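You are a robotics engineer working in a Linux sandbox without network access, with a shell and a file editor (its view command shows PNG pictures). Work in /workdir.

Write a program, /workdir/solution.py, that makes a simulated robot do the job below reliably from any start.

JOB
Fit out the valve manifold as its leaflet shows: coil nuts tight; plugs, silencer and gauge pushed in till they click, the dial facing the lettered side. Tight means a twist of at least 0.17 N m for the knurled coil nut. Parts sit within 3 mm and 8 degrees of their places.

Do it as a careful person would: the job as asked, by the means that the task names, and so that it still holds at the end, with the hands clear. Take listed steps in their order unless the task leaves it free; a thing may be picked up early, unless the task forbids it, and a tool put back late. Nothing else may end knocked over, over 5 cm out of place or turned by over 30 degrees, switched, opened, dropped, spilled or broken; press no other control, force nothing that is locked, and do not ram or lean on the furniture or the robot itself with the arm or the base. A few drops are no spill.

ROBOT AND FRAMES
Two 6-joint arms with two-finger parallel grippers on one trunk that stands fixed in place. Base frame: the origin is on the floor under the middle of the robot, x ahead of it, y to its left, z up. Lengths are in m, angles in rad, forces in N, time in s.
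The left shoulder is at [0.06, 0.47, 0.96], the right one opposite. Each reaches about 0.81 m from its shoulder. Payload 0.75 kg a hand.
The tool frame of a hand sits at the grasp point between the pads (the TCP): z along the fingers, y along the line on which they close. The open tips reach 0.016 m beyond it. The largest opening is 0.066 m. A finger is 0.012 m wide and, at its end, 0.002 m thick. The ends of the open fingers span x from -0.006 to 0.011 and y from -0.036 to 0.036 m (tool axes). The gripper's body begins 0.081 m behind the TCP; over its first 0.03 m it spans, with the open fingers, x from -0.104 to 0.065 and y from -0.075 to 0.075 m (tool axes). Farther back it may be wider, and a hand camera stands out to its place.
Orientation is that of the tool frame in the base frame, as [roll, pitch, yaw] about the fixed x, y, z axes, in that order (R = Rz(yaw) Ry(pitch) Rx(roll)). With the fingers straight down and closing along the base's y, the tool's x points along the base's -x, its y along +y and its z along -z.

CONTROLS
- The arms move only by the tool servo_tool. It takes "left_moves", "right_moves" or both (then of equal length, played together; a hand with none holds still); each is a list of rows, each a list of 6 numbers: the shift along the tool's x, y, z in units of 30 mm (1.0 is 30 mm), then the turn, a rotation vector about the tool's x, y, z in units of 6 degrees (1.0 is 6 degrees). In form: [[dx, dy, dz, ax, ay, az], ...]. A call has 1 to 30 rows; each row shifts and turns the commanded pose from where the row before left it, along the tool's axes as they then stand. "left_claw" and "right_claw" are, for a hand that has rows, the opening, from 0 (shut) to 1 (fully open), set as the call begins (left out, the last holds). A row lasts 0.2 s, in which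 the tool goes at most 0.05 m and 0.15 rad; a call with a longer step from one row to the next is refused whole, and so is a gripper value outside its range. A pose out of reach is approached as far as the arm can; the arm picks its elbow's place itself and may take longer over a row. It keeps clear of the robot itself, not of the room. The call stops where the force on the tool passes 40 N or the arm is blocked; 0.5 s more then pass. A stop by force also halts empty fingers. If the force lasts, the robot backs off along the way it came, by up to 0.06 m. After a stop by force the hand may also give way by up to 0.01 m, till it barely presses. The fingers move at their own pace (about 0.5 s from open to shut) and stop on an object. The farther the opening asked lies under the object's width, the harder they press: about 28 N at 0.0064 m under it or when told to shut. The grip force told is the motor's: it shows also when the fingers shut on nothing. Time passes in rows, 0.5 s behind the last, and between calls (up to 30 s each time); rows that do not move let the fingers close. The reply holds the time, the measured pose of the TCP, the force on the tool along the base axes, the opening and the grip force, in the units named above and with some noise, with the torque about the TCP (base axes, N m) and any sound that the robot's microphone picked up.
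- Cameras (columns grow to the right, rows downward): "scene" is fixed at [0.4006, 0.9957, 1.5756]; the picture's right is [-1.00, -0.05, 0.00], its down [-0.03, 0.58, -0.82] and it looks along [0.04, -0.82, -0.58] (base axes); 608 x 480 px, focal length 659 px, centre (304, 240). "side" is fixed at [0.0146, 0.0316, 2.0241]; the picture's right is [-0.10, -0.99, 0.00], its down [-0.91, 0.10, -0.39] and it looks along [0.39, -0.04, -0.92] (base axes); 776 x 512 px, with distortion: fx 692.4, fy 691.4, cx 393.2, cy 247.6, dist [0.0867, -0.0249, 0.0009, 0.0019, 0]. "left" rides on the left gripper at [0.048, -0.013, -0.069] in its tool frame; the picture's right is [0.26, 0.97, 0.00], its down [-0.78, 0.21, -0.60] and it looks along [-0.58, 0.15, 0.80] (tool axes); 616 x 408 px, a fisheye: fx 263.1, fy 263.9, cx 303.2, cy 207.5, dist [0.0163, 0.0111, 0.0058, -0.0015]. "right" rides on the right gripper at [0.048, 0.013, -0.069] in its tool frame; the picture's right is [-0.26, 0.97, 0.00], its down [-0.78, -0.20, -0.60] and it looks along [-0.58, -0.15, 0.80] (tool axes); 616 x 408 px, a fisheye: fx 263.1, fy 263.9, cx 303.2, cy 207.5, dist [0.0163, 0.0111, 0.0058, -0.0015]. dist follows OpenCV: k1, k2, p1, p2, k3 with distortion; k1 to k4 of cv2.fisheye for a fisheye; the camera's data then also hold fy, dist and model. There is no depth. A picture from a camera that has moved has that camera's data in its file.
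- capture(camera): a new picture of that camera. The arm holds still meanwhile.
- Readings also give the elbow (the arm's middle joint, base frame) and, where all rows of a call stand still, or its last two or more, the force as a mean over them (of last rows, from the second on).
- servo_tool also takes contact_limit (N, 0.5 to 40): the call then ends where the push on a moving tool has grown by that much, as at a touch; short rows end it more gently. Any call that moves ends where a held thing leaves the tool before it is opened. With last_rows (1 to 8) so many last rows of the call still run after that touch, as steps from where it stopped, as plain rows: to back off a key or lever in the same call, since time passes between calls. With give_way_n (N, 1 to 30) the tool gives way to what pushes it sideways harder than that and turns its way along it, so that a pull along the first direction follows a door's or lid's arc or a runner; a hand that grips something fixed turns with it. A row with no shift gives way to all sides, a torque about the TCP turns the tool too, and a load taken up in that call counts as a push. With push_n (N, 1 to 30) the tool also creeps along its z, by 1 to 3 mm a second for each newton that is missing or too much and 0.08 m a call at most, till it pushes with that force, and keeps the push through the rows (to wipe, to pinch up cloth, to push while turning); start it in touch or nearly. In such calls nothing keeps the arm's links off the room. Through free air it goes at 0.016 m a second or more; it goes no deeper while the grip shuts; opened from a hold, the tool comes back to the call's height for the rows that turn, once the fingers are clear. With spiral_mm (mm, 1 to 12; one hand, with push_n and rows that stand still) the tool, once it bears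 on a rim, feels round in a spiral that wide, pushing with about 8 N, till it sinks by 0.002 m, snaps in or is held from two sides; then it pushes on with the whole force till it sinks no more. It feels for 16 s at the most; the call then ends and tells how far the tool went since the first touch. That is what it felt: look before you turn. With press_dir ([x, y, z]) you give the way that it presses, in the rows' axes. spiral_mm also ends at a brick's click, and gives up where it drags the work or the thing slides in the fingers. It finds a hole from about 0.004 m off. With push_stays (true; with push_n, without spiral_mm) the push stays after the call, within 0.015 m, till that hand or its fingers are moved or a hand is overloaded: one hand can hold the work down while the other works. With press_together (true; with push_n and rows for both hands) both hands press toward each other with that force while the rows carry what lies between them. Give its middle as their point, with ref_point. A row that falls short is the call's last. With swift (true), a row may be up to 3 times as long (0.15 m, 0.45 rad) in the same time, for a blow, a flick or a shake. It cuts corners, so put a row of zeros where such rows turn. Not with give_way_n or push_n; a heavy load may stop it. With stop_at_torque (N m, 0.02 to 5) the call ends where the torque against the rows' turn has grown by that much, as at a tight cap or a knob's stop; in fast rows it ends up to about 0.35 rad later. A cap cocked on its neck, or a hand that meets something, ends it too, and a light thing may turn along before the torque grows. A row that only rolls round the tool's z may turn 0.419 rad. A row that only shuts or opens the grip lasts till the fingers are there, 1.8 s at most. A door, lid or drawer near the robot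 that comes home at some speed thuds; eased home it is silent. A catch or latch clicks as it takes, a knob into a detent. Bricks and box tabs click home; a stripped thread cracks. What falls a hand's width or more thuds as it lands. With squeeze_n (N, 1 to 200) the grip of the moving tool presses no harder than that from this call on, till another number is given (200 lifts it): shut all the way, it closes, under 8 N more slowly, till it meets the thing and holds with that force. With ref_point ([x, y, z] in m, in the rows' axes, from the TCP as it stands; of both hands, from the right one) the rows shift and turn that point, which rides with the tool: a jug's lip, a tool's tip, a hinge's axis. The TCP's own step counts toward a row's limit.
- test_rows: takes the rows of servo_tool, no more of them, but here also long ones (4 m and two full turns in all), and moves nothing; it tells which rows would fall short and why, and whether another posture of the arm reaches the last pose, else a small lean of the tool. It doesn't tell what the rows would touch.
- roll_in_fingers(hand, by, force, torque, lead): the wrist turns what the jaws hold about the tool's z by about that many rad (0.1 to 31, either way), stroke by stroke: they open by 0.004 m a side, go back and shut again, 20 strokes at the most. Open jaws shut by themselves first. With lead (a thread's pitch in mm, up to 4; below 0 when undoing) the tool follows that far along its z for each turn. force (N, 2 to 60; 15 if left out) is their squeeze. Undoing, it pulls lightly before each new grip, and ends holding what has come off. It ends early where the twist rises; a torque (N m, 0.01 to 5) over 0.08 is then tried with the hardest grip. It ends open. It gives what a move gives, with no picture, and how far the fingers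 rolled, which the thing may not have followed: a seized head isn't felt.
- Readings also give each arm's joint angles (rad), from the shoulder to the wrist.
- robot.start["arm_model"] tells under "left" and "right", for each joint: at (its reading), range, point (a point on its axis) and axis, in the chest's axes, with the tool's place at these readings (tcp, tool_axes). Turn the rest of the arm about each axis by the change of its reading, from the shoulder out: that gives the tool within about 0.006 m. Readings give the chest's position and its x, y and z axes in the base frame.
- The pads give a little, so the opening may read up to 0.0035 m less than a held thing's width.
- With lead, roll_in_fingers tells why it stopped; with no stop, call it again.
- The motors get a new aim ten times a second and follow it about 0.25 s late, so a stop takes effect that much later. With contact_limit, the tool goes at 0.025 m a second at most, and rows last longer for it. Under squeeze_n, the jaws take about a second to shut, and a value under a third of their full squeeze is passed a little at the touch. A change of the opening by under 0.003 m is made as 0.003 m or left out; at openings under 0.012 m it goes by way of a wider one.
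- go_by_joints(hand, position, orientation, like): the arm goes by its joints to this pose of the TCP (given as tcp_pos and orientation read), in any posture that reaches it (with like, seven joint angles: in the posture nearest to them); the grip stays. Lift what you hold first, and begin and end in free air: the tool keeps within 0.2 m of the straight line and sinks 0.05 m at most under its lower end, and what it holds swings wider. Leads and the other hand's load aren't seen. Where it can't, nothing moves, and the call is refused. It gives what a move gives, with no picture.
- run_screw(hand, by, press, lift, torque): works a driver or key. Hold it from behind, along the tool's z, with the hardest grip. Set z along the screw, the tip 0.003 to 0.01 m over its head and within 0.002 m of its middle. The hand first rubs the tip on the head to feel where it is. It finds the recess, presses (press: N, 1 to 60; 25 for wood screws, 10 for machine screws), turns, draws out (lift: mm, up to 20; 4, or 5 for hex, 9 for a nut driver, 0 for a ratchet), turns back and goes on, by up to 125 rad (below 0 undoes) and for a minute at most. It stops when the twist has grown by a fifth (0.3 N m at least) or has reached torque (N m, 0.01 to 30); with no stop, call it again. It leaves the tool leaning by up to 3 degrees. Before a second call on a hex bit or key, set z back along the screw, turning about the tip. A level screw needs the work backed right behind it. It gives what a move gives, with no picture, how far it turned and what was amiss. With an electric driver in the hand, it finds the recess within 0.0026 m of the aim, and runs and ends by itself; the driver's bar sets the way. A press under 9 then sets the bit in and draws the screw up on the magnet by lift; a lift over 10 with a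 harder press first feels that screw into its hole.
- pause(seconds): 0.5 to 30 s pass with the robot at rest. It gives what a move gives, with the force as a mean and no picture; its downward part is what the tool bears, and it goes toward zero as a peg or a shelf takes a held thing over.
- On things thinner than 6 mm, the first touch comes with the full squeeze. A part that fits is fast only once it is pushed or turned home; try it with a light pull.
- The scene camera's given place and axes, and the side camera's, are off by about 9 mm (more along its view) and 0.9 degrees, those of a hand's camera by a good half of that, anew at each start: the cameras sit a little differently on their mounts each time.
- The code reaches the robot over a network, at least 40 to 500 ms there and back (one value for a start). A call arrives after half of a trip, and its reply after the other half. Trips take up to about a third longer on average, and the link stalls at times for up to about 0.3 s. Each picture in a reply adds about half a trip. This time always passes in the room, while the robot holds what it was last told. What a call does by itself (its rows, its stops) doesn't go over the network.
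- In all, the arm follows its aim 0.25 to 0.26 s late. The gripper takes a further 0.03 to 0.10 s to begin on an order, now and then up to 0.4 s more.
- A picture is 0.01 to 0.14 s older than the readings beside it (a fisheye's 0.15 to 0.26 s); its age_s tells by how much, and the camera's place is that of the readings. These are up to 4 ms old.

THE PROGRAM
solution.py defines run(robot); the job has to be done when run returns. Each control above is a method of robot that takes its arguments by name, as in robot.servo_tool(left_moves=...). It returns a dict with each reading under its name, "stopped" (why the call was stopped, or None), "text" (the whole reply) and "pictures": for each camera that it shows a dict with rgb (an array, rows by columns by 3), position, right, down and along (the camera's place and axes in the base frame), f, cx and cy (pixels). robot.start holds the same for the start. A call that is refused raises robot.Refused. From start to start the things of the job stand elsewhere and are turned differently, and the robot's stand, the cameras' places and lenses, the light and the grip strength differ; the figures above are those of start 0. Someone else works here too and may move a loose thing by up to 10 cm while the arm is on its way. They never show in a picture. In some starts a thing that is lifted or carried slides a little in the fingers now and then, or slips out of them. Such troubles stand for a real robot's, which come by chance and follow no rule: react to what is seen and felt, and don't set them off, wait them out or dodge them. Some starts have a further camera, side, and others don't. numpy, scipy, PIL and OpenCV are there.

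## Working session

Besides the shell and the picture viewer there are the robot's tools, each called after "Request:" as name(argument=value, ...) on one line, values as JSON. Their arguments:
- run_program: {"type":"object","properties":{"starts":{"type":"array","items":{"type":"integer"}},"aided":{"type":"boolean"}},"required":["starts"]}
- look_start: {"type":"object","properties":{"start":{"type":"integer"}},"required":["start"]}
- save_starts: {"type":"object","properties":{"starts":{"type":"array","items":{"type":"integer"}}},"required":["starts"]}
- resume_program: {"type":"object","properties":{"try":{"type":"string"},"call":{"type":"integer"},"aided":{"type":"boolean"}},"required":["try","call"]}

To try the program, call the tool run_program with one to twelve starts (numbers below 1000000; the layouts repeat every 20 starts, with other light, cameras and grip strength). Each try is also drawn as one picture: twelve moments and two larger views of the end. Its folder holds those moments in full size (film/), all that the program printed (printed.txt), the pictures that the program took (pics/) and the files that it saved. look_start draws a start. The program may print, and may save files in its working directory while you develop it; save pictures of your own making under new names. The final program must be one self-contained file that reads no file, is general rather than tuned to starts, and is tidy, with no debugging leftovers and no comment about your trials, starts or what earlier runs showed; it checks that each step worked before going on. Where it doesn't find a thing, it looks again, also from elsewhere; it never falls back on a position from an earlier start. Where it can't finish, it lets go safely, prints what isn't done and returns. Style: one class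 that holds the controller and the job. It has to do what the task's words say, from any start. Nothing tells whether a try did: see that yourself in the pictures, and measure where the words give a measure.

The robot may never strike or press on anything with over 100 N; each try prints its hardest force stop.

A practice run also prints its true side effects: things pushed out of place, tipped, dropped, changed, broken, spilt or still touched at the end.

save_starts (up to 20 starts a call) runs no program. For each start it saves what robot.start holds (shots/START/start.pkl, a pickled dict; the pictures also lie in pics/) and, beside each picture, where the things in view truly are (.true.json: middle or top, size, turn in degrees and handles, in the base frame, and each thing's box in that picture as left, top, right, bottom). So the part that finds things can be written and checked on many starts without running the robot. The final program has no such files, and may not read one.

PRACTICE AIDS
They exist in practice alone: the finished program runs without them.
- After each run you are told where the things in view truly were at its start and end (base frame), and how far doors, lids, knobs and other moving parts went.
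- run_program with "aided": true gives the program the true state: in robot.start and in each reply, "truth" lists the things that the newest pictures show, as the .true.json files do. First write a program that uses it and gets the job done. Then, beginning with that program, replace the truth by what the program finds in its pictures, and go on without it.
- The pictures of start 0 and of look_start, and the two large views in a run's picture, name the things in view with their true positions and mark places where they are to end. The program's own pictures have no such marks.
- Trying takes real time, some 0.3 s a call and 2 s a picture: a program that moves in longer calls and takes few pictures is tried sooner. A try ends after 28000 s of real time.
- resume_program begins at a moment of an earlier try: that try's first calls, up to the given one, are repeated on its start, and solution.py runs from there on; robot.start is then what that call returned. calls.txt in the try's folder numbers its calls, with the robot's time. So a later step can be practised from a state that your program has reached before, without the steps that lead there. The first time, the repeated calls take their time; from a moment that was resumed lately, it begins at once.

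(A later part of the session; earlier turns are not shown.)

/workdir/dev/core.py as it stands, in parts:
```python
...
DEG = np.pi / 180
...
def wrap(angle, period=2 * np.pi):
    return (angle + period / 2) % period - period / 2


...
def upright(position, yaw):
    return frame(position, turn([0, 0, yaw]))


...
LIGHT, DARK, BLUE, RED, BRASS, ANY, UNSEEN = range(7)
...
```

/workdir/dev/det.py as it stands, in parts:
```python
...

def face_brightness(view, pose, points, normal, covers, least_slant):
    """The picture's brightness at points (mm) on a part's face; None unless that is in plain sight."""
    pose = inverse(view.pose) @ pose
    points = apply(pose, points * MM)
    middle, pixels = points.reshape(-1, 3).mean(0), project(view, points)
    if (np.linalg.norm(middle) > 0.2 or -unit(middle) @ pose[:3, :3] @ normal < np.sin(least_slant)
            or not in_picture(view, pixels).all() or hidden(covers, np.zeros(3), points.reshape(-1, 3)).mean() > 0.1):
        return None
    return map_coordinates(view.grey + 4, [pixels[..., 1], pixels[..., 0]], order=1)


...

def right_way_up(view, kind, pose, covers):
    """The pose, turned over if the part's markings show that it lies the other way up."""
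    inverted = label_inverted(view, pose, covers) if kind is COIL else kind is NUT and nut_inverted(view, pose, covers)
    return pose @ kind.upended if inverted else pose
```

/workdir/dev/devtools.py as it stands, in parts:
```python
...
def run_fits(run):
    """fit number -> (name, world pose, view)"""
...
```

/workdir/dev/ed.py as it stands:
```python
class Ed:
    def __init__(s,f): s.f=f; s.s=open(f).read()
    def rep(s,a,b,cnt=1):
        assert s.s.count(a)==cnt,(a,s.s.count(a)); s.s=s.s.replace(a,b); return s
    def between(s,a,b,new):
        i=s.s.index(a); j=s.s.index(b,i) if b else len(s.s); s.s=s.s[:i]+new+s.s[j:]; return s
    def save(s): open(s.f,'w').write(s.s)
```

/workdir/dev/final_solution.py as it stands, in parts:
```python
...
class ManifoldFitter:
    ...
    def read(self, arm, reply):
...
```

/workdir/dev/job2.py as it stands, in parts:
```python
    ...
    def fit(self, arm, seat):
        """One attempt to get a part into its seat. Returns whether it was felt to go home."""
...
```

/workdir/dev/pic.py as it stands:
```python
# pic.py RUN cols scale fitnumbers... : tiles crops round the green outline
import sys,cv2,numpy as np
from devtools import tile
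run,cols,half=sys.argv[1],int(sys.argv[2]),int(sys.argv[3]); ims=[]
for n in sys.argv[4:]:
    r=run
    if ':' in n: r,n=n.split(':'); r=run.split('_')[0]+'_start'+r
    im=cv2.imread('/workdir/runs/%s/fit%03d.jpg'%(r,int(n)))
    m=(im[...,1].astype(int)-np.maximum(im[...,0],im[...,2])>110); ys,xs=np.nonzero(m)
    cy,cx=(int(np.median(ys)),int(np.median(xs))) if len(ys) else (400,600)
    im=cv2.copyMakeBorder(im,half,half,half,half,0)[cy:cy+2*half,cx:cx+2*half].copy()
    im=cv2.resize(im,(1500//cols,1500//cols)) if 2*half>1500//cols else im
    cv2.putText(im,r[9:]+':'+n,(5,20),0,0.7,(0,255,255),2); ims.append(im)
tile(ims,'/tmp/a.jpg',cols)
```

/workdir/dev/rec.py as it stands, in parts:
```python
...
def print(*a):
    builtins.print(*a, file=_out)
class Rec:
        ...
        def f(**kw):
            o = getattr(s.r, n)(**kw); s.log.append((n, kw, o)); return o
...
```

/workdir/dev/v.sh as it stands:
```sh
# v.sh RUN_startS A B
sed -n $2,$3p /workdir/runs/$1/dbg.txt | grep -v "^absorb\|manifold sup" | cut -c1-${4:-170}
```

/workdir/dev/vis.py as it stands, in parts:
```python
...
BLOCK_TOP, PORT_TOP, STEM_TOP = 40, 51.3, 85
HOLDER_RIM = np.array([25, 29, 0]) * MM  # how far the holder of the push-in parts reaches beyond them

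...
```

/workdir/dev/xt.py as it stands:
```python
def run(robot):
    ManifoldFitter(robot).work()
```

View /tmp/a.jpg

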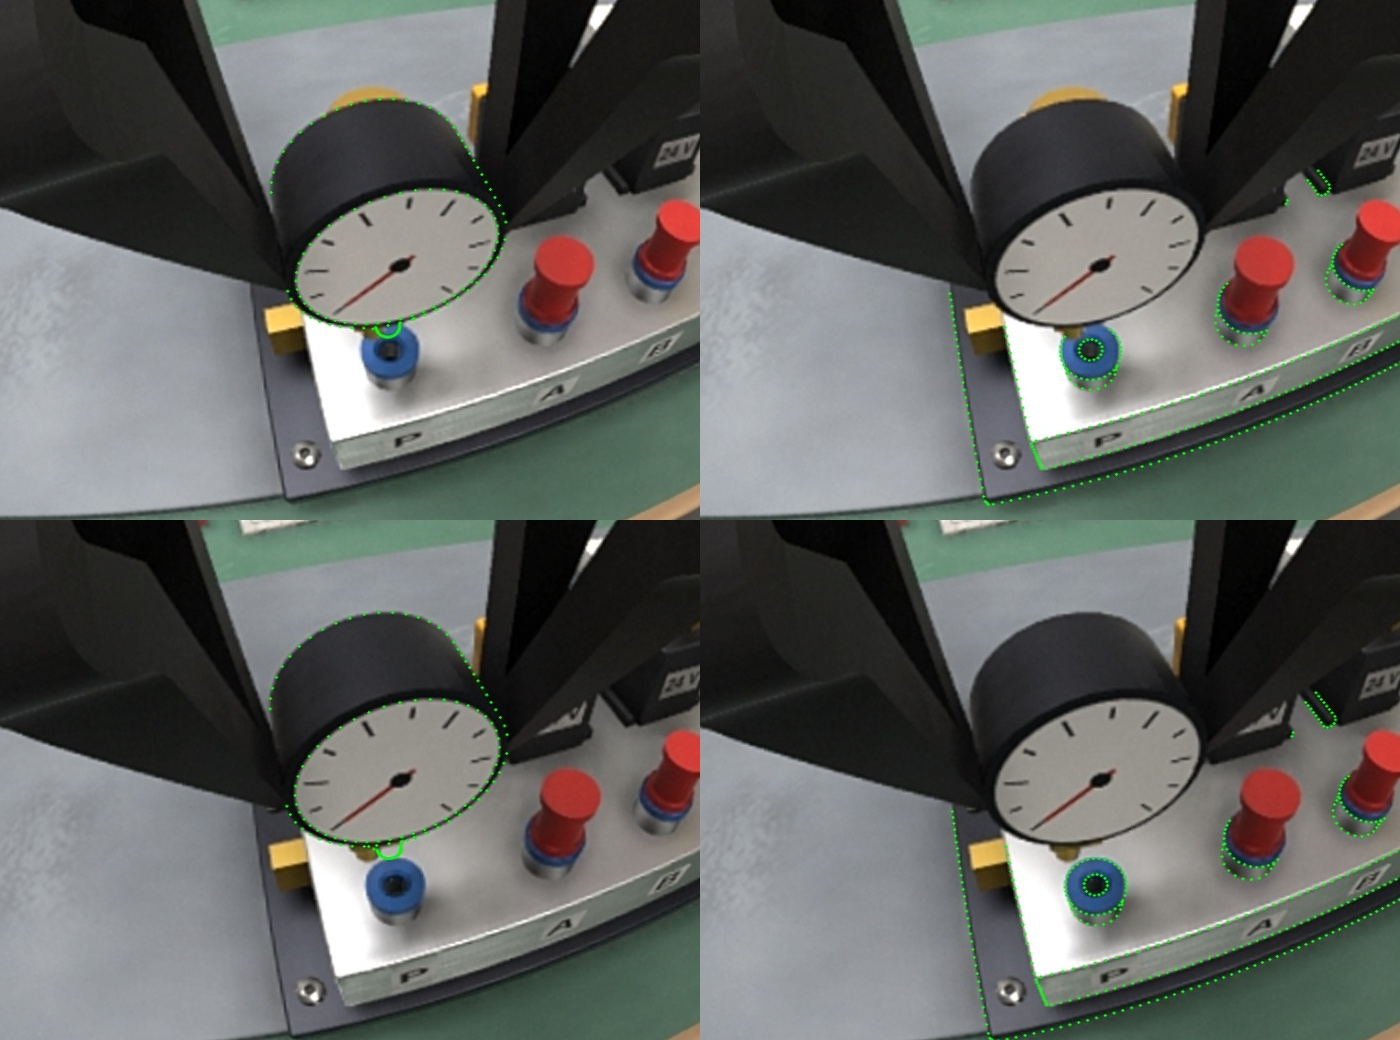

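```bash
cd /workdir/dev; for s in 69 76; do n=$(grep -n "CHECKPOINT silencer" ../runs/041_start$s/dbg.txt | cut -d: -f1); sh v.sh 041_start$s $n $((n+24)) 150; done; grep -n "gauge" ../runs/041_start76/dbg.txt | grep -v "^[0-9]*:spot" | sed -n '14,80p' | cut -c1-150
```

```text
CHECKPOINT silencerinportR call 388 clock 3885
plan True  7.16 [-0.    0.    0.04  0.    2.97 -0.  ] [ 0.59 -0.21  0.77] 0 -> [0.4  0.01 0.8 ] 0
 #389[786] r servo 13 claw=0.81 p [ 590.7 -211.3  851. ] F [5 2 4] w 53.6 g 0 Tz -0.02 
fit105 gauge sup 0.9 0.97 118 [ 590.55 -210.69  767.47] [ 0.03 -0.06  0.45]
 #391[789] r servo 10  p [ 586.5 -209.1  807.8] F [3 1 4] w 53.6 g 0 Tz -0.02 
fit106 gauge sup 0.97 0.98 118 [ 590.38 -210.65  767.63] [ 0.05 -0.1   0.48]
   pick miss [ 1.61  1.57 -1.    0.03  0.39 -0.18]
   pick miss [ 1.61  1.57 -1.    0.03  0.39 -0.18]
 #393[791] r servo 4 claw=0.00 p [ 586.6 -209.2  807.4] F [6 3 8] w 38.9 g 29 Tz -0.04 
 #394[792] r servo 5  p [ 586.1 -209.   849.3] F [-1  1 -7] w 38.9 g 29 Tz 0.01 
 #395[796] r servo 15  p [389.5   7.6 891.3] F [-12 -20  -4] w 38.9 g 29 Tz 0.04 
fit107 held gauge sup 0.78 0.94 135 [394.12   7.31 851.6 ] [-0.45 -0.87  0.91]
   held change [ 0.54 -0.01  0.05 -0.04 -0.32 -0.21]
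   line [-1.98 -1.42 52.88]
 #397[799] r servo 9  p [393.7  10.2 861.8] F [2 4 4] w 38.9 g 29 Tz -0.01 
   at [ 1.66  1.68 23.37]
fit109 held gauge sup 0.81 0.94 134 [397.7   10.13 822.09] [-0.19 -0.08  0.54]
   held change [-0.01 -0.24  0.02 -0.45 -0.02 -0.06]
   line [ 1.8   1.33 23.34]
 #399[801] r servo 3  p [393.4   8.3 854.4] F [14 21 -2] w 38.9 g 29 Tz -0.03 
   at [ 1.21 -0.61 15.87]
CHECKPOINT silencerinportR call 470 clock 4258
plan True  7.22 [-0.    0.    0.04 -0.    2.97 -0.  ] [ 0.59 -0.22  0.77] 0 -> [0.4  0.01 0.8 ] 0
 #471[1030] r servo 13 claw=0.81 p [ 583.4 -216.8  846.3] F [5 3 4] w 53.5 g 0 Tz -0.02 
fit124 gauge sup 0.92 0.98 118 [ 587.89 -214.92  763.68] [-0.06  0.17 -0.29]
 #473[1033] r servo 10  p [ 585.7 -213.2  806.3] F [0 0 3] w 53.5 g 0 Tz -0.01 
fit125 gauge sup 0.94 0.97 125 [ 588.07 -214.17  765.  ] [-0.05  0.12 -0.28]
   pick miss [ 0.11  0.9  -1.95 -0.12  0.1  -0.09]
   pick miss [ 0.11  0.9  -1.95 -0.12  0.1  -0.09]
 #475[1035] r servo 4 claw=0.00 p [ 585.6 -213.6  804.6] F [1 1 5] w 38.6 g 32 Tz -0.02 
 #476[1036] r servo 5  p [ 584.3 -213.7  848.8] F [-3  0 -7] w 38.6 g 32 Tz 0.03 
 #477[1040] r servo 15  p [394.9   4.3 887.9] F [-11 -20  -4] w 38.6 g 31 Tz 0.04 
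fit126 held gauge sup 0.71 0.95 134 [398.7    3.78 847.67] [-0.66 -1.58  0.31]
   held change [ 0.93 -0.05 -0.63  0.03 -1.13  0.08]
   line [ 0.8  -2.56 47.45]
 #479[1043] r servo 8  p [397.5   7.3 864.2] F [1 2 3] w 38.6 g 32 Tz -0.08 
   at [ 2.15  1.19 23.83]
fit128 held gauge sup 0.74 0.95 134 [400.15   7.45 823.78] [0.34 0.13 0.51]
   held change [ 0.11 -0.02 -0.05 -0.03 -0.09  0.04]
   line [ 2.65  0.78 24.12]
 #481[1045] r servo 3  p [397.6   5.  861. ] F [14 20 -1] w 38.6 g 32 Tz 0.01 
   at [ 3.12 -1.66 21.09]
958:fit146 seated gauge sup 0.0  0 [396.64   8.19 798.65] [0.47 0.09 0.39]
959:SEATED gauge in port P [0. 0. 0. 0. 0. 0.]
963:fit148 seated gauge sup 0.0  0 [398.13   7.69 798.16] [-0.01 -0.28  0.32]
964:SEATED gauge in port P [0. 0. 0. 0. 0. 0.]
968:fit150 seated gauge sup 0.03 0.08 50 [397.66   6.67 811.75] [ -1.13  -0.24 133.96]
969:SEATED gauge in port P [  0.11   0.14  13.53  -0.58   0.29 133.51]
977:fit151 gauge sup 0.97 0.84 177 [ 425.24 -278.36  756.79] [-68.78  69.12  69.27]
981:fit152 gauge sup 0.83 0.89 180 [ 425.04 -277.34  754.97] [-68.34  68.89  69.34]
983:fit153 gauge sup 0.81 0.94 179 [ 424.67 -277.38  755.69] [-68.82  69.42  69.19]
989:fit154 held gauge sup 0.83 0.92 166 [ 409.15 -291.13  782.55] [ 47.15  80.51 -46.39]
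997:fit155 gauge sup 0.18 0.06 180 [ 407.5  -298.39  754.1 ] [ 45.82  80.09 -46.54]
998:fitting the gauge in port P: the gauge isn't where it was
1009:fit156 gauge sup 0.95 0.91 177 [ 408.49 -297.71  756.12] [ 46.49  80.74 -46.9 ]
1013:fit157 gauge sup 0.53 0.18 180 [ 407.97 -298.09  754.2 ] [ 45.44  79.98 -46.89]
1015:fit158 gauge sup 0.55 0.36 178 [ 407.74 -298.39  754.45] [ 45.34  80.14 -46.88]
1022:fit159 held gauge sup 0.86 0.95 165 [397.82   5.2  845.7 ] [-0.45 -0.23  0.49]
1029:fit161 held gauge sup 0.91 0.96 165 [397.07   6.65 822.46] [ 0.14 -0.16  0.29]
1044:fit164 seated gauge sup 0.55 0.36 83 [396.76   6.76 802.07] [   0.46    0.45 -177.24]
1045:SEATED gauge in port P [  -0.3     0.15    1.68    0.37    0.39 -177.6 ]
1049:fit165 gauge sup 0.68 0.67 118 [396.55   6.91 799.5 ] [   0.17    0.37 -178.33]
1051:fit166 gauge sup 0.44 0.57 118 [396.03   6.84 800.09] [   0.26    0.39 -178.06]
1064:fit168 seated gauge sup 0.89 0.97 70 [397.77   6.5  798.44] [  1.63   0.31 179.78]
1065:SEATED gauge in port P [ -0.03   0.1    0.22   1.55   0.7  179.41]
1068:fit169 gauge sup 0.82 0.9 118 [397.14   6.61 798.51] [  1.05   0.72 179.85]
1070:fit170 gauge sup 0.83 0.9 118 [396.71   6.8  798.78] [  0.89   0.78 179.9 ]
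1075:fitting the gauge in port P: the gauge slipped out of the fingers
1080:fit172 seated gauge sup 0.67 0.93 94 [397.32   8.38 797.41] [  0.16   0.11 179.27]
1081:SEATED gauge in port P [ -0.18  -0.09   1.14   0.07   0.04 179.4 ]
1084:fit173 gauge sup 0.85 0.92 118 [397.01   7.98 798.73] [  0.49   0.07 179.72]
1086:fit174 gauge sup 0.83 0.89 118 [396.91   7.88 798.69] [  0.7    0.08 179.7 ]
1092:fitting the gauge in port P: the gauge slipped out of the fingers
1097:fit176 seated gauge sup 0.49 0.66 47 [397.71  10.94 799.57] [ 0.05 -0.42 -1.78]
1098:SEATED gauge in port P [-0.01 -0.01  1.22  0.   -0.34 -1.31]
1102:fit178 seated gauge sup 0.0  0 [398.9    9.73 798.32] [ 0.   -0.32 -0.69]
1103:SEATED gauge in port P [0. 0. 0. 0. 0. 0.]
1107:fit180 seated gauge sup 0.83 0.99 63 [397.51   9.61 799.64] [  0.     0.08 178.58]
1108:SEATED gauge in port P [  0.09  -0.01   0.79   1.29   0.62 178.62]
1111:fit181 gauge sup 0.8 0.9 118 [397.39   9.78 799.34] [  0.72   0.65 179.34]
1113:fit182 gauge sup 0.71 0.92 118 [396.7    9.48 798.83] [  0.86   0.63 179.29]
1120:fitting the gauge in port P: the gauge slipped out of the fingers
1124:fit184 seated gauge sup 0.95 0.78 66 [396.56   6.3  802.55] [ 0.82 -3.51  0.34]
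1125:SEATED gauge in port P [-0.69 -0.19  4.26  0.81 -3.51  0.08]
1128:fit185 gauge sup 0.41 0.71 118 [396.08   4.97 799.26] [ 0.82 -3.29  0.62]
1129:fitting the gauge in port P: the gauge isn't where it was
1133:fit187 seated gauge sup 0.84 0.93 70 [393.43   5.12 798.63] [  -1.62   -0.37 -178.84]
1134:SEATED gauge in port P [  0.05   0.1    0.21   1.87   0.75 179.43]
1137:fit188 gauge sup 0.81 0.91 118 [392.63   5.18 799.  ] [  -1.07   -0.78 -178.69]
1139:fit189 gauge sup 0.82 0.9 118 [391.89   5.42 798.65] [  -0.84   -0.78 -178.75]
1145:fitting the gauge in port P: the gauge slipped out of the fingers
1150:fit191 seated gauge sup 0.98 0.77 66 [389.18   3.02 799.73] [   0.71    0.79 -177.84]
1151:SEATED gauge in port P [ -0.15  -0.07   0.98  -2.05  -0.37 179.37]
1154:fit192 gauge sup 0.79 0.92 118 [389.19   2.72 798.39] [   0.83    0.43 -177.58]
1156:fit193 gauge sup 0.83 0.91 118 [388.38   2.72 798.72] [  -0.4     0.45 -177.4 ]
1165:fit195 seated gauge sup 0.81 0.96 70 [390.34   4.04 800.42] [ 0.79 -1.77  1.95]
1166:SEATED gauge in port P [-0.95 -0.17  2.15  0.76 -1.78 -0.06]
1167:CHECKPOINT gaugeinportP call 637 clock 4751
```

```bash
cd /workdir/dev; python3 pic.py 041_start76 4 190 126 151 153 154 156 158 159 164 168 184 191 195; sh v.sh 041_start76 1052 1096 170
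```

```text
   pick miss [-1.52 -1.84 -0.98  0.05 -0.07  0.3 ]
   pick miss [-1.52 -1.84 -0.98  0.05 -0.07  0.3 ]
 #575[1281] r servo 4 claw=0.00 p [394.7   8.3 839. ] F [-12 -18   0] w 38.6 g 32 Tz 0.04 
 #576[1288] r servo 28  p [400.4   5.5 838.3] F [1 1 5] w 38.6 g 32 Tz 0.04 
   at [ 2.31 -3.14  0.61]
 #577[1290] r servo 10 push_n=14.00 p [400.7   6.8 836.3] F [-2 -4 17] w 38.6 g 32 Tz -0.03  heard: snap
 #578[1291] r servo 6 contact_limit=1.00 p [400.5   6.6 836.4] F [1 1 1] w 38.6 g 32 Tz 0.01 stopped in row 3 (right hand): the force on the tool changed by as much as wa
   felt [ 2.63 -1.87 -1.34]
 #579[1292] r servo 2 claw=0.83 p [398.9   5.9 839.3] F [-12 -19  -2] w 54.8 g 0 Tz -0.01 
 #580[1294] r servo 5  p [399.6   6.4 887.1] F [-10 -16  -3] w 54.8 g 0 Tz 0.01 
fit168 seated gauge sup 0.89 0.97 70 [397.77   6.5  798.44] [  1.63   0.31 179.78]
SEATED gauge in port P [ -0.03   0.1    0.22   1.55   0.7  179.41]
plan True  13.81 [-0.    0.    0.04  0.    3.14  0.  ] [0.4  0.01 0.8 ] 1 -> [0.4  0.01 0.8 ] 0
 #582[1302] r servo 29 claw=0.81 p [397.2   6.3 876.4] F [ 1  3 -4] w 54.8 g 0 Tz -0.03 
fit169 gauge sup 0.82 0.9 118 [397.14   6.61 798.51] [  1.05   0.72 179.85]
 #584[1305] r servo 9  p [397.2   6.1 839.3] F [-2 -2  3] w 54.8 g 0 Tz 0.01 
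fit170 gauge sup 0.83 0.9 118 [396.71   6.8  798.78] [  0.89   0.78 179.9 ]
   pick miss [ 0.09  1.   -0.89 -0.4  -0.05  0.16]
   pick miss [ 0.09  1.   -0.89 -0.4  -0.05  0.16]
 #586[1307] r servo 4 claw=0.00 p [396.8   6.7 838.6] F [-4 -5  2] w 38.6 g 32 Tz 0.03 
 #587[1310] r servo 28  p [415.4 -11.5 844.7] F [2 2 1] w 0.0 g 21 Tz -0.04 stopped in row 9 (right hand): the held thing left the tool; the commanded pose is now the
fitting the gauge in port P: the gauge slipped out of the fingers
 #588[1311] r servo 2 claw=0.24 p [416.6 -12.8 844.7] F [1 1 1] w 15.9 g 0 Tz 0.02 
 #589[1313] r servo 5  p [416.  -12.7 891.5] F [-15 -20  -3] w 15.9 g 0 Tz 0.00 
fit172 seated gauge sup 0.67 0.93 94 [397.32   8.38 797.41] [  0.16   0.11 179.27]
SEATED gauge in port P [ -0.18  -0.09   1.14   0.07   0.04 179.4 ]
plan True  12.2 [ 0.   -0.    0.04  0.    3.14  0.  ] [0.4  0.01 0.8 ] 0 -> [0.4  0.01 0.8 ] 0
 #591[1317] r servo 11 claw=0.81 p [394.6   4.5 869.7] F [5 7 1] w 54.0 g 0 Tz -0.02 
fit173 gauge sup 0.85 0.92 118 [397.01   7.98 798.73] [  0.49   0.07 179.72]
 #593[1320] r servo 10  p [396.5   9.2 842.3] F [3 4 4] w 54.0 g 0 Tz -0.03 
fit174 gauge sup 0.83 0.89 118 [396.91   7.88 798.69] [  0.7    0.08 179.7 ]
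   pick miss [-0.72 -1.27 -4.06 -0.01  0.21 -0.52]
 #595[1322] r servo 4  p [398.2   8.9 840.8] F [3 4 3] w 54.0 g 0 Tz -0.01 
   pick miss [ 0.98 -0.97 -2.56  0.27  0.2  -0.12]
 #596[1324] r servo 4 claw=0.00 p [397.9   7.7 839. ] F [ -9 -13   1] w 38.6 g 32 Tz 0.01 
 #597[1326] r servo 28  p [414.9 -11.1 842.5] F [ -9 -13  -2] w 0.0 g 24 Tz 0.01 stopped in row 9 (right hand): the held thing left the tool; the commanded pose is now th
fitting the gauge in port P: the gauge slipped out of the fingers
 #598[1327] r servo 2 claw=0.24 p [416.8 -11.  842.5] F [ 8 13  2] w 15.9 g 0 Tz -0.02 
 #599[1329] r servo 5  p [416.5  -9.6 890.6] F [-14 -21  -3] w 15.9 g 0 Tz 0.00 
```

View /tmp/a.jpg

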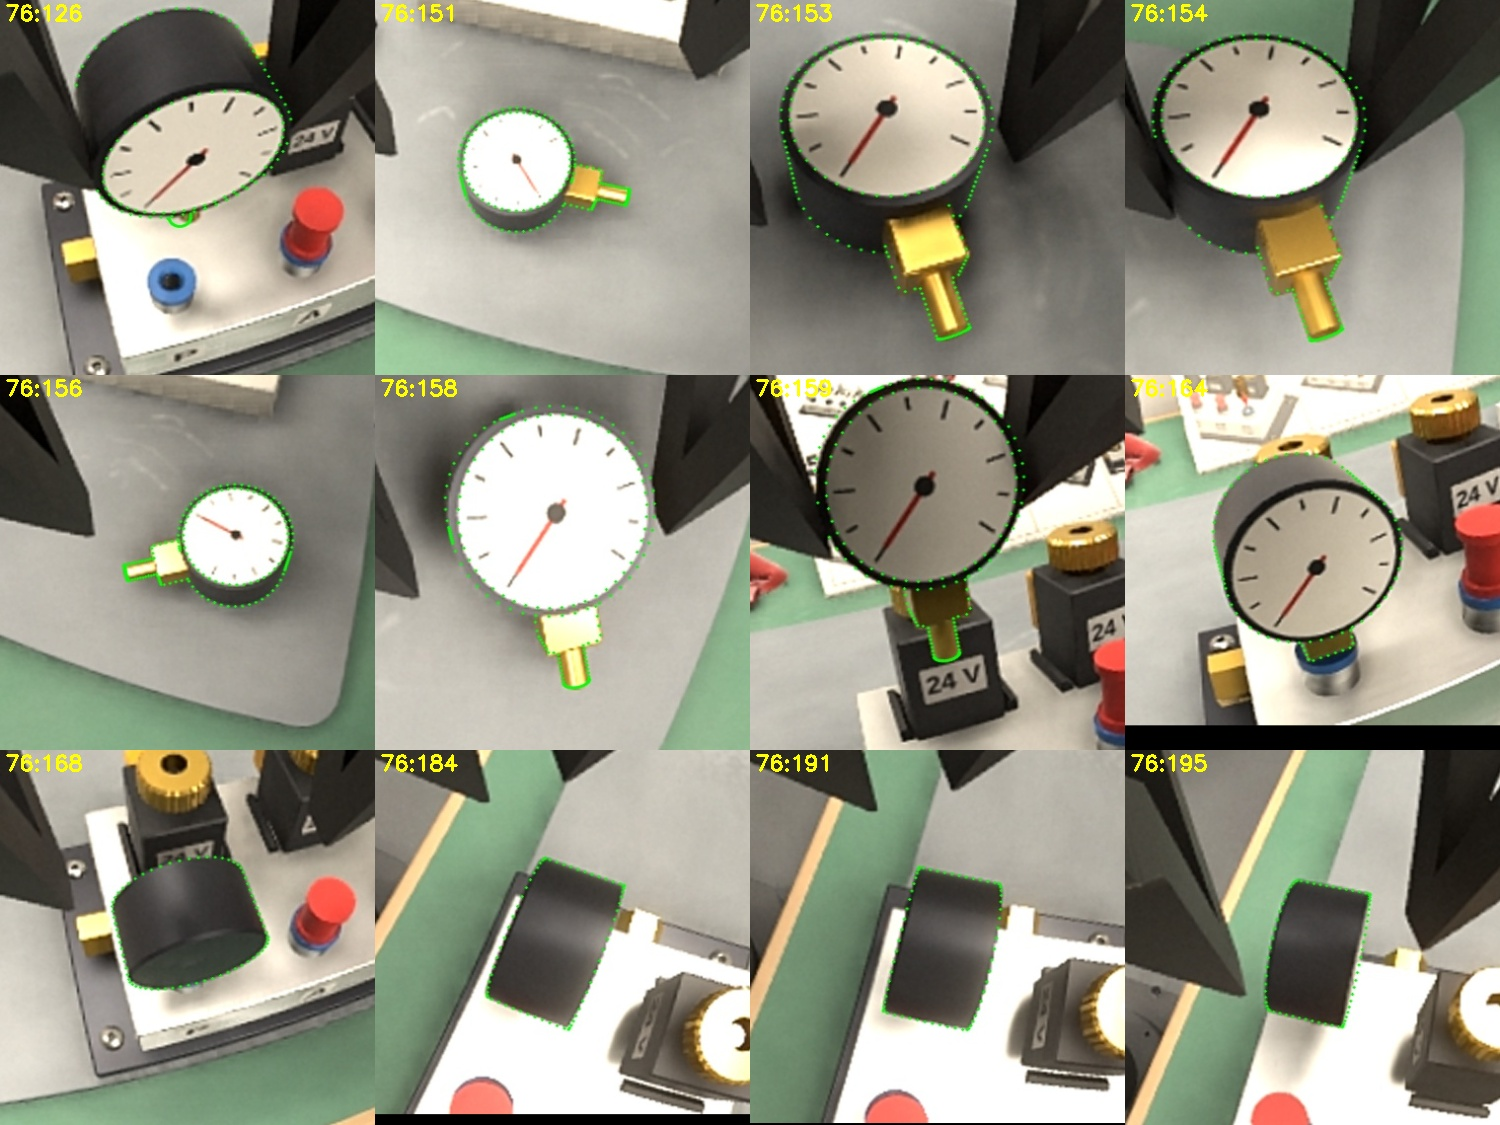

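```bash
cd /workdir/dev; cat devtools.py | sed -n 1,80p
```

```text
from core import *
import json, pickle
np.set_printoptions(precision=2,suppress=True,linewidth=170)
def load(path):
    p=json.load(open(path[:-4]+'.json')); p['rgb']=cv2.imread(path)[...,::-1]
    return make_view(p)
COL=[(255,255,0),(0,255,0),(0,255,255),(255,255,255),(255,0,255),(0,128,255)]
def draw(view,seens,sc=3,gain=1.0,rot=True,crop=None):
    im=cv2.resize(np.clip(view.rgb[...,::-1]*gain,0,255).astype(np.uint8),None,fx=sc,fy=sc,interpolation=cv2.INTER_CUBIC)
    for s in seens:
        for p,t in zip(s.pixels,s.tints):
            q=(p+0.5)*sc-0.5
            cv2.circle(im,(int(round(q[0]*16)),int(round(q[1]*16))),14,COL[t],-1,cv2.LINE_AA,4)
    if crop is not None:
        P=np.vstack([s.pixels for s in seens]); a=np.maximum(P.min(0)-crop,0); b=np.minimum(P.max(0)+crop,view.size)
        im=im[int(a[1]*sc):int(b[1]*sc),int(a[0]*sc):int(b[0]*sc)]
    return cv2.rotate(im,cv2.ROTATE_180) if rot and view.model=='fisheye' else im
def tile(ims,out,cols=2):
    H=max(i.shape[0] for i in ims);W=max(i.shape[1] for i in ims)
    ims=[cv2.copyMakeBorder(i,0,H-i.shape[0],0,W-i.shape[1],0) for i in ims]
    while len(ims)%cols: ims.append(ims[0]*0)
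    cv2.imwrite(out,np.vstack([np.hstack(ims[i:i+cols]) for i in range(0,len(ims),cols)]))
def bundle(make,par,views,poses,free,reaches=(6,4,3,2,2),covers=None,verbose=True,posesig=None,extra=None):
    """joint fit of shape parameters and poses (object in camera frame)"""
    par=dict(par); poses=list(poses); p0=list(poses)
    for reach in reaches:
        sh=make(par); n=len(free); N=n+6*len(views); H=np.zeros((N,N)); g=np.zeros(N); rs=[]
        E0=np.vstack([s.edges for s in sh]); dE=[]
        for k in free:
            for eps in (1e-3,-1e-3):
                E=np.vstack([s.edges for s in make({**par,k:par[k]+eps})])
                if len(E)==len(E0): break
            dE.append((E[:,:3]-E0[:,:3])/eps)
        from scipy.spatial import cKDTree
        tr=cKDTree(E0[:,:3])
        for i,(v,T) in enumerate(zip(views,poses)):
            s=outline(v,sh,T,covers[i] if covers else ()); off,w=match_edges(v,s,reach); idx=tr.query(s.points)[1]
            w=w*np.clip(1-(off/(reach+0.5))**2,0,1)**2/(1+(off/1.0)**2)
            J=np.zeros((len(off),N))
            for j in range(n): J[:,j]=np.sum((project(v,apply(T,s.points+dE[j][idx]*0.01))-s.pixels)*s.normals,1)/0.01
            for j in range(6):
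                d=np.zeros(6);d[j]=1e-5
                J[:,n+6*i+j]=np.sum((project(v,apply(T@nudge(d),s.points))-s.pixels)*s.normals,1)/1e-5
            H+=J.T@(J*w[:,None]); g+=J.T@(w*off); rs.append((np.sqrt((w*off**2).sum()/w.sum()),np.mean((w>0.1)&(abs(off)<1))))
            if posesig is not None:
                sl=slice(n+6*i,n+6*i+6); W=np.diag(1/np.array(posesig)**2); H[sl,sl]+=W; g[sl]-=W@step_of(inverse(p0[i])@T)
        H[np.arange(n),np.arange(n)]+=0.5
        d=np.linalg.solve(H+1e-3*np.eye(N),g)
        for j,k in enumerate(free): par[k]+=d[j]
        poses=[T@nudge(d[n+6*i:n+6*i+6]) for i,T in enumerate(poses)]
    if verbose: print(np.array(rs).T); print({k:round(float(par[k]),2) for k in free})
    return par,poses
def run_views(run):
    import glob
    d=sorted(glob.glob('/workdir/runs/%s*'%run))[0]
    log=pickle.load(open(d+'/log.pkl','rb')); f=open(d+'/views.pkl','rb'); out=[]
    while True:
        try: m=pickle.load(f)
        except EOFError: return out
        v=make_view(log[m['i']][2]['pictures'][m['arm']]); v.pose=m['pose']; v.meta=m
        v.covers=moved(finger_shape(m['opening']),m['mount']); out.append(v)
def run_fits(run):
    """fit number -> (name, world pose, view)"""
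    import glob,re
    d=sorted(glob.glob('/workdir/runs/%s*'%run))[0]; V=run_views(run); out={}; call=0
    for l in open(d+'/dbg.txt'):
        m=re.match(r' #(\d+)\[',l)
        if m: call=int(m.group(1))
        m=re.match(r'fit(\d+) (.*) sup (\S+) .*\[(.*)\] \[(.*)\]',l)
        if m:
            v=[v for v in V if v.meta['i']>call][0]
            out[int(m.group(1))]=(m.group(2),frame(np.array(m.group(4).split(),float)*MM,turn(np.array(m.group(5).split(),float)*DEG)),v)
    return out
```

```bash
cd /workdir/dev; cp det.py old/det_c10a.py; python3 - <<'E'
from ed import Ed
e=Ed('det.py')
e.rep('''def face_brightness(view, pose, points, normal, covers, least_slant):
    """The picture's brightness at points (mm) on a part's face; None unless that is in plain sight."""''','''def face_shades(view, pose, points, normal, covers, least_slant, tint=LIGHT):
    """The picture's brightness (or other tint) at points (mm) on a part's face; None unless that is in plain sight."""''')
e.rep("return map_coordinates(view.grey + 4, [pixels[..., 1], pixels[..., 0]], order=1)","return map_coordinates(view.channels[tint] + 4, [pixels[..., 1], pixels[..., 0]], order=1)")
e.s=e.s.replace('face_brightness(','face_shades(')
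e.rep('''def right_way_up(''','''def needle(view, pose, covers):
    """What the place of a gauge's dial shows: None unless that is in plain sight; else whether it has a red needle,
    and by how much the gauge is turned about the dial's axis, going by that needle."""
    grid = np.stack(np.meshgrid(*[np.arange(-15, 15.1, 0.4)] * 2), -1).reshape(-1, 2)
    grid = grid[np.linalg.norm(grid, axis=1) < 15]
    points = np.c_[np.zeros(len(grid)), grid] + DIAL
    reds, greys = (face_shades(view, pose, points, [-1, 0, 0], covers, 20 * DEG, tint) for tint in (RED, LIGHT))
    if reds is None:
        return None
    redness = (reds - 4 - np.median(reds - 4) * greys / np.median(greys)) / np.median(greys)
    weights = np.clip(redness - 0.4 * redness.max(), 0, None) + 1e-9
    middle = np.average(grid, 0, weights)
    spreads, axes = np.linalg.eigh(np.cov(grid.T, aweights=weights))
    y, z = axes[:, 1] * np.sign(axes[:, 1] @ middle)
    return Record(found=redness.max() > 0.08 and spreads[1] > 9 * spreads[0] and 4 < spreads[1] < 40,
                  roll=wrap(np.arctan2(z, y) - NEEDLE), top=redness.max(), spreads=spreads, middle=middle)


def right_way_up(''')
e.save()
Ed('vis.py').rep("HOLDER_RIM =","DIAL, NEEDLE = np.array([-11.3, 0, 29.5]), -45 * DEG  # the middle of the gauge's dial, and where its needle rests\nHOLDER_RIM =").save()
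E
sh mk.sh job1.py job2.py xt.py; cat > t19.py <<'E'
from devtools import *
import glob,sys
def one(run):
    out=[]
    try: F=run_fits(run)
    except Exception as e: return run+' '+str(e)
    L=open('/workdir/runs/%s/dbg.txt'%run).read()
    import re
    sup={int(a):float(b) for a,b in re.findall(r'^fit(\d+) .*gauge sup (\S+)',L,re.M)}
    for n,(name,pose,v) in F.items():
        if 'gauge' in name and sup[n]>0.5:
            r=[needle(v,p,v.covers) for p in (pose,pose@upright((0,0,0),np.pi))]
            s=' '.join('-' if x is None else '%s%.1f(%.2f,%.1f,%.0f)'%('Y' if x.found else 'n',x.roll/DEG,x.top,*x.spreads) for x in r)
            out.append('%d%s:%s'%(n,name[0],s))
    return run[:3]+'_'+run[9:]+' '+' | '.join(out[:int(sys.argv[2])])
if __name__=='__main__':
    from multiprocessing import Pool
    print('\n'.join(Pool(2).map(one,[d.split('/')[-1] for d in sorted(glob.glob('/workdir/runs/%s*'%sys.argv[1]))])))
E
python3 t19.py 041 6; python3 t19.py 038 5
```

```text
041_67 95g:Y-2.6(0.14,0.6,11) - | 96g:Y-0.6(0.25,0.2,13) - | 97h:Y5.2(0.24,0.2,13) - | 99h:Y5.2(0.24,0.2,13) - | 101h:Y5.2(0.24,0.2,13) - | 103h:Y5.3(0.24,0.2,14) -
041_68 95g:Y-3.0(0.11,0.7,10) - | 96g:Y-0.3(0.20,0.2,14) - | 97h:Y1.2(0.21,0.2,12) - | 99h:Y0.6(0.21,0.2,13) - | 102s:Y-2.3(0.11,0.8,10) -
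041_69 105g:- - | 106g:Y-0.5(0.28,0.2,13) - | 107h:Y-2.1(0.28,0.2,14) - | 109h:Y-1.7(0.28,0.2,14) - | 111h:Y-7.6(0.36,0.2,13) - | 113h:Y-7.8(0.35,0.2,14) -
041_70 99g:Y-3.0(0.11,0.7,9) - | 100g:Y-0.6(0.22,0.2,13) - | 101h:Y-1.3(0.22,0.2,12) - | 103h:Y-1.1(0.22,0.2,12) - | 106s:Y-3.6(0.11,0.7,9) -
041_71 99g:Y-2.6(0.11,0.7,11) - | 100g:Y-0.3(0.20,0.3,15) - | 101h:Y-0.8(0.20,0.3,13) - | 103h:Y-1.1(0.20,0.2,12) - | 106s:Y-3.3(0.10,0.8,10) -
041_72 93g:Y-2.5(0.13,0.6,10) - | 94g:Y-0.7(0.22,0.2,15) - | 95h:Y-0.3(0.22,0.2,14) - | 97h:Y-0.5(0.22,0.2,15) - | 99h:Y-0.7(0.22,0.2,15) - | 102s:Y-3.5(0.10,0.8,10) -
041_73 99g:Y-1.6(0.14,0.6,13) - | 100g:Y-0.7(0.29,0.2,14) - | 101h:Y-0.5(0.31,0.2,13) - | 103h:Y-0.5(0.29,0.2,13) - | 105h:Y-0.7(0.29,0.2,14) - | 107h:Y-0.7(0.29,0.2,14) -
041_74 101g:Y-2.2(0.14,0.6,10) - | 102g:Y-0.5(0.28,0.2,15) - | 103h:Y-4.2(0.30,0.2,14) - | 105h:Y-4.1(0.29,0.2,14) - | 108s:Y-2.4(0.13,0.6,11) -
041_75 122g:Y-1.9(0.15,0.5,11) - | 123g:Y-0.3(0.31,0.2,15) - | 124h:Y-3.6(0.32,0.2,14) - | 126h:Y-3.6(0.32,0.2,14) - | 129s:Y-2.2(0.14,0.6,9) -
041_76 124g:Y-2.5(0.15,0.6,10) - | 125g:Y-0.8(0.27,0.2,11) - | 126h:Y-4.7(0.24,0.2,16) - | 128h:Y-4.7(0.25,0.2,15) - | 130h:Y-4.6(0.24,0.2,16) - | 132h:Y-11.0(0.33,0.2,12) -
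041_77 103g:Y-3.1(0.11,0.7,10) - | 104g:Y-0.7(0.21,0.2,12) - | 105h:Y-3.5(0.21,0.2,13) - | 107h:Y-3.6(0.21,0.2,13) - | 110s:Y-3.6(0.09,0.9,9) -
041_78 97g:Y-3.1(0.13,0.6,12) - | 98g:Y-0.5(0.23,0.2,13) - | 99h:Y-1.7(0.23,0.2,15) - | 101h:Y-1.5(0.24,0.2,13) - | 104s:Y-2.9(0.12,0.7,9) -
038_55 101g:- - | 103g:- - | 104g:- - | 111g:- - | 114g:- -
038_56 97g:Y-2.1(0.16,0.5,11) - | 98g:Y-0.8(0.31,0.2,13) - | 99h:Y-0.3(0.30,0.2,12) - | 101h:Y-0.6(0.30,0.2,13) - | 103h:Y-0.5(0.30,0.2,13) -
038_57 111g:Y-2.3(0.14,0.6,11) - | 112g:Y-0.7(0.21,0.2,14) - | 113h:Y-1.5(0.21,0.2,15) - | 115h:Y-0.9(0.21,0.2,14) - | 117h:Y-1.0(0.21,0.2,13) -
038_58 95g:Y-1.9(0.17,0.5,12) - | 96g:Y-0.7(0.29,0.2,15) - | 97g:Y0.9(0.24,0.3,9) - | 98g:Y0.6(0.24,0.3,9) - | 99g:Y0.7(0.23,0.3,9) -
038_59 93g:Y-2.3(0.12,0.6,10) - | 94g:Y-0.3(0.23,0.2,13) - | 95h:Y-0.5(0.23,0.2,12) - | 97h:Y-0.9(0.23,0.2,13) - | 100s:Y-2.0(0.11,0.7,10) -
038_60 103g:Y-3.0(0.11,0.7,10) - | 104g:Y-0.8(0.22,0.2,14) - | 105h:Y-1.2(0.23,0.2,13) - | 107h:Y-1.0(0.23,0.2,13) - | 109h:Y-0.6(0.23,0.2,13) -
038_61 121g:Y-4.1(0.10,0.8,9) - | 122g:Y-1.0(0.17,0.3,14) - | 123h:Y-3.3(0.18,0.2,14) - | 125h:Y-3.2(0.19,0.2,13) - | 128s:Y-3.5(0.09,0.8,8) -
038_62 
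038_63 99g:Y-1.5(0.14,0.6,12) - | 100g:Y-0.1(0.28,0.2,14) - | 101h:Y2.5(0.28,0.2,14) - | 103h:Y2.4(0.28,0.2,14) - | 106s:Y-2.1(0.14,0.6,11) -
038_64 97g:Y-2.9(0.12,0.7,12) - | 98g:Y-0.7(0.25,0.2,14) - | 99h:Y-4.8(0.26,0.2,13) - | 101h:Y-4.8(0.27,0.2,13) - | 103h:Y-4.8(0.27,0.2,13) -
038_65 95g:Y-2.2(0.17,0.5,11) - | 96g:Y-0.6(0.32,0.2,13) - | 97h:Y-0.5(0.32,0.2,14) - | 99h:Y-0.4(0.32,0.2,13) - | 101h:Y-0.6(0.32,0.2,13) -
038_66 113g:Y-3.6(0.13,0.7,9) - | 114g:Y-0.9(0.25,0.2,14) - | 115h:Y-0.9(0.27,0.2,12) - | 117h:Y-0.9(0.27,0.2,11) - | 119h:Y-0.6(0.27,0.2,13) -
```

```bash
cd /workdir/dev; python3 - <<'E'
from ed import Ed
Ed('det.py').rep("redness.max() > 0.08 and spreads[1] > 9 * spreads[0] and 4 < spreads[1] < 40","redness.max() > 0.05 and spreads[1] > 5 * spreads[0] and 4 < spreads[1] < 30").save()
Ed('vis.py').rep("-45 * DEG  # the middle of the gauge's dial, and where","-45.6 * DEG  # the gauge's dial: its middle, and where").save()
E
sh mk.sh job1.py job2.py xt.py; cat > t20.py <<'E'
from devtools import *
import glob,sys,re
def one(run):
    out=[]
    try: F=run_fits(run)
    except Exception as e: return []
    L=open('/workdir/runs/%s/dbg.txt'%run).read()
    sup={int(a):float(b) for a,b in re.findall(r'^fit(\d+) .*gauge sup (\S+)',L,re.M)}
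    for n,(name,pose,v) in F.items():
        if 'gauge' in name and sup[n]>(0.69 if name=='gauge' else 0.5):
            r=[needle(v,p,v.covers) for p in (pose,pose@upright((-.0007,0,0),np.pi))]
            for k,x in enumerate(r):
                if x is not None: out.append((run,n,name[0],k,x.found,x.roll/DEG,x.top,*x.spreads))
    return out
if __name__=='__main__':
    from multiprocessing import Pool
    R=sum(Pool(2).map(one,[d.split('/')[-1] for d in sorted(glob.glob('/workdir/runs/039*')+glob.glob('/workdir/runs/04[01]*'))]),[])
    pickle.dump(R,open('/tmp/R.pkl','wb'))
    print(Counter((r[3],bool(r[4])) for r in R))
    for r in R:
        if r[3]==1 or not r[4] or abs(r[5])>8: print(r[0][:3],r[0][9:],r[1],r[2],'back' if r[3] else 'front',r[4],'%.0f %.2f %.1f %.1f'%r[5:],end=' | ')
E
python3 t20.py
```

```text
Still running in the background as job /tmp/bash_jobs.1000/56378f76c466 (pid 11458).
```

```bash
cd /workdir/dev; sh v.sh 041_start75 258 316 170; echo; sh v.sh 041_start76 343 380 170
```

```text
CHECKPOINT coil3 call 110 clock 2949
plan True  11.34 [-0.    0.    0.02  0.    3.14  0.  ] [0.49 0.13 0.74] 0 -> [0.43 0.05 0.82] 0
 #111[227] l servo 30 claw=0.58 p [487.4 127.9 862.7] F [ 2 -2  5] w 38.4 g 0 Tz 0.03 
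 #112[228] l servo 4 claw=0.58 p [487.2 127.5 792.2] F [ 4 -4  4] w 38.4 g 0 Tz 0.01 
fit036 coil nut sup 0.86 0.86 155 [486.8  126.03 747.07] [  -0.05   -0.26 -179.24]
 #114[231] l servo 7  p [486.3 126.4 767.7] F [ 1 -1  3] w 38.4 g 0 Tz 0.01 
fit037 coil nut sup 0.85 0.99 154 [487.16 126.92 747.44] [  -0.03   -0.4  -179.35]
   pick miss [-0.88  0.57 -0.68  0.24  0.06 -0.21]
   pick miss [-0.88  0.57 -0.68  0.24  0.06 -0.21]
 #116[233] l servo 4 claw=0.00 p [485.9 126.3 766.8] F [-5  5  4] w 22.3 g 33 Tz -0.03 
 #117[235] l servo 5  p [484.7 126.9 809.5] F [ 1  0 -6] w 22.3 g 34 Tz 0.03 
 #118[241] l servo 27  p [428.5  50.6 871.3] F [1 0 3] w 22.3 g 32 Tz 0.00 
fit038 held coil nut sup 0.86 0.97 113 [426.98  51.53 852.81] [  0.46   0.86 -45.53]
   held change [-0.36 -0.29  0.93  0.04  0.68 -0.  ]
   line [-0.12  0.17 30.86]
 #120[243] l servo 4  p [427.4  50.9 861.7] F [ 14 -15  -3] w 22.3 g 33 Tz -0.04 
   at [-0.89  0.12 20.9 ]
fit040 held coil nut sup 0.97 0.98 115 [426.1   51.46 843.12] [ -0.05  -0.41 -45.51]
   held change [ 0.08 -0.07 -0.06 -0.05 -0.3  -0.  ]
   line [-1.29  0.09 19.9 ]
 #122[244] l servo 2  p [428.2  50.2 862.1] F [-15  14   0] w 22.3 g 33 Tz 0.04 
   at [-0.53 -0.5  20.31]
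 #123[246] l servo 6  p [430.7  48.7 851.5] F [-5  5 11] w 22.0 g 33 Tz 0.01 
   at [ 1.96 -2.16  9.7 ]
 #124[249] l servo 8 stop_at_torque=0.15 p [427.   44.7 851.9] F [-5  1 10] w 22.0 g 34 Tz 0.10 
 #125[251] l servo 5  p [428.2  56.1 853.7] F [ 0  1 -7] w 22.0 g 33 Tz -0.03 
   at [ 2.19  4.7  11.92]
 #126[252] l servo 2  p [428.7  56.3 854. ] F [ 0  0 -2] w 22.0 g 33 Tz 0.02 
 #127[253] l servo 2 claw=0.58 p [429.   56.7 854.6] F [-2  2 -2] w 38.1 g 0 Tz 0.03 
 #128[256] l servo 15  p [429.1  56.6 855.1] F [-2  3 -3] w 38.1 g 0 Tz -0.01 
 #129[258] l servo 4  p [428.5  51.8 844.4] F [ 5 -5  3] w 38.1 g 0 Tz 0.01 
 #130[259] l servo 2 claw=0.00 p [427.2  51.4 844.5] F [-13  15  -3] w 7.1 g 33 Tz -0.05 
fitting the coil nut 1: the coil nut isn't on its thread
 #131[260] l servo 2 claw=0.35 p [427.7  51.8 844.8] F [-6  6 -2] w 23.2 g 0 Tz 0.02 
 #132[262] l servo 5  p [427.2  52.  888.7] F [-3  2 -7] w 23.2 g 0 Tz 0.02 
fit043 seated coil nut sup 0.02 0.13 142 [428.57  53.58 834.75] [-3.95 16.72 -1.16]
SEATED coil nut 1 [ 2.    1.07  9.96 -3.59 16.88 -0.29]
 #134[269] l servo 25 claw=1.00 p [357.4 157.6 900.3] F [ 7 -9 -2] w 66.0 g 0 Tz 0.00 
fit045 seated coil nut sup 0.02 0.08 117 [426.71  54.4  821.41] [-0.97 12.88 -1.46]
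SEATED coil nut 1 [-0.24  2.67 -3.45 -1.03 13.31 -0.8 ]
 #136[273] l servo 10 claw=1.00 p [328.3 118.2 915.2] F [-4 11 -1] w 66.0 g 0 Tz -0.08 
fit047 seated coil nut sup 0.17 0.31 126 [426.22  59.88 821.3 ] [-12.92 -27.62   2.45]
SEATED coil nut 1 [ -0.96   8.07  -2.88 -12.63 -27.26   3.1 ]
 #138[277] l servo 10 claw=1.00 p [366.5 120.  934.8] F [-9  8 -2] w 66.0 g 0 Tz 0.04 
 #140[281] l servo 10 claw=1.00 p [439.2  75.  860. ] F [ 2 -4  5] w 66.0 g 0 Tz 0.02 
fit048 coil nut sup 0.85 0.99 155 [437.79  79.21 804.14] [ -0.24 178.32   0.18]
spot coil nut [437.79  79.21 804.14] 178.31 0.85 0.99 155
plan False ROUGH 18.75 [-0.    0.   -0.    0.02  0.02  1.57] [0.44 0.08 0.8 ] 178 -> [0.57 0.25 0.76] 178
 #142[314] l servo 11 claw=0.49 p [437.3  78.7 839.1] F [ 3 -3  4] w 31.9 g 0 Tz 0.03 

plan True  6.39 [0.   0.   0.02 0.   3.14 0.  ] [0.49 0.19 0.75] 0 -> [0.43 0.1  0.82] 0
 #171[332] l servo 30 claw=0.58 p [476.5 155.9 889.1] F [ 8 -7 -2] w 38.1 g 0 Tz -0.01 
 #172[336] l servo 15 claw=0.58 p [492.9 193.6 791.8] F [1 0 2] w 38.1 g 0 Tz -0.04 
fit046 coil nut sup 0.9 0.99 155 [492.38 193.81 749.38] [  -0.14   -0.06 -135.27]
 #174[338] l servo 6  p [490.6 192.4 771.1] F [0 0 3] w 38.1 g 0 Tz 0.01 
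fit047 coil nut sup 0.81 1.0 155 [492.71 194.01 750.03] [  -0.42   -0.2  -135.19]
   pick miss [-2.76 -0.36 -1.5  -0.06  0.09 -0.49]
   pick miss [-2.76 -0.36 -1.5  -0.06  0.09 -0.49]
 #176[340] l servo 4 claw=0.00 p [490.6 192.6 770.8] F [-2  1  5] w 22.1 g 32 Tz 0.00 
 #177[342] l servo 5  p [489.7 192.9 815.5] F [-1  0 -7] w 22.1 g 32 Tz -0.01 
 #178[346] l servo 20  p [430.7 101.4 874.5] F [ 2 -1  3] w 22.1 g 32 Tz -0.05 
fit048 held coil nut sup 0.82 1.0 102 [428.21 103.65 854.04] [  0.97   1.56 -45.47]
   held change [-0.69 -0.24  0.23  0.04  1.55 -0.  ]
   line [-0.84 -0.01 29.97]
 #180[349] l servo 4  p [430.8 102.6 864.8] F [ 13 -12  -1] w 22.1 g 32 Tz -0.03 
   at [-0.46  0.79 20.15]
fit050 held coil nut sup 0.89 1.0 102 [428.58 104.4  844.28] [  0.13   0.6  -45.6 ]
   held change [ 0.01 -0.04  0.02 -0.    0.34 -0.  ]
   line [-0.33  0.91 19.72]
 #182[350] l servo 2  p [432.2 102.4 863.4] F [ 14 -10  -2] w 22.1 g 32 Tz -0.02 
   at [ 1.31  0.55 18.26]
 #183[352] l servo 6  p [433.5 100.4 854.6] F [ 6 -4 13] w 22.1 g 32 Tz -0.08 
   at [ 2.73 -1.58  9.46]
 #184[354] l servo 8 stop_at_torque=0.15 p [425.3  93.3 852.5] F [ 0 -6 11] w 22.4 g 32 Tz 0.09 
 #185[356] l servo 5  p [431.  111.2 855.9] F [-12  10  -1] w 22.1 g 32 Tz 0.03 
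   at [ 4.58  6.85 10.72]
 #186[357] l servo 2  p [431.9 111.4 856.2] F [ 6 -6  1] w 22.1 g 32 Tz 0.00 
 #187[358] l servo 2 claw=0.58 p [431.9 111.5 856.1] F [ 5 -3  1] w 38.1 g 0 Tz 0.03 
 #188[362] l servo 15  p [432.2 112.1 856.3] F [ 2 -1  0] w 38.1 g 0 Tz -0.04 
 #189[363] l servo 5  p [429.4 104.8 847.9] F [ 5 -5  2] w 38.1 g 0 Tz -0.07 
 #190[364] l servo 2 claw=0.00 p [428.6 103.8 847.8] F [ 6 -6  4] w 7.3 g 32 Tz -0.02 
fitting the coil nut 2: the coil nut isn't on its thread
 #191[366] l servo 2 claw=0.35 p [428.9 103.8 847.6] F [ 5 -6  2] w 23.2 g 0 Tz 0.00 
 #192[367] l servo 5  p [428.7 106.  888.2] F [-2  0 -6] w 23.2 g 0 Tz 0.00 
```

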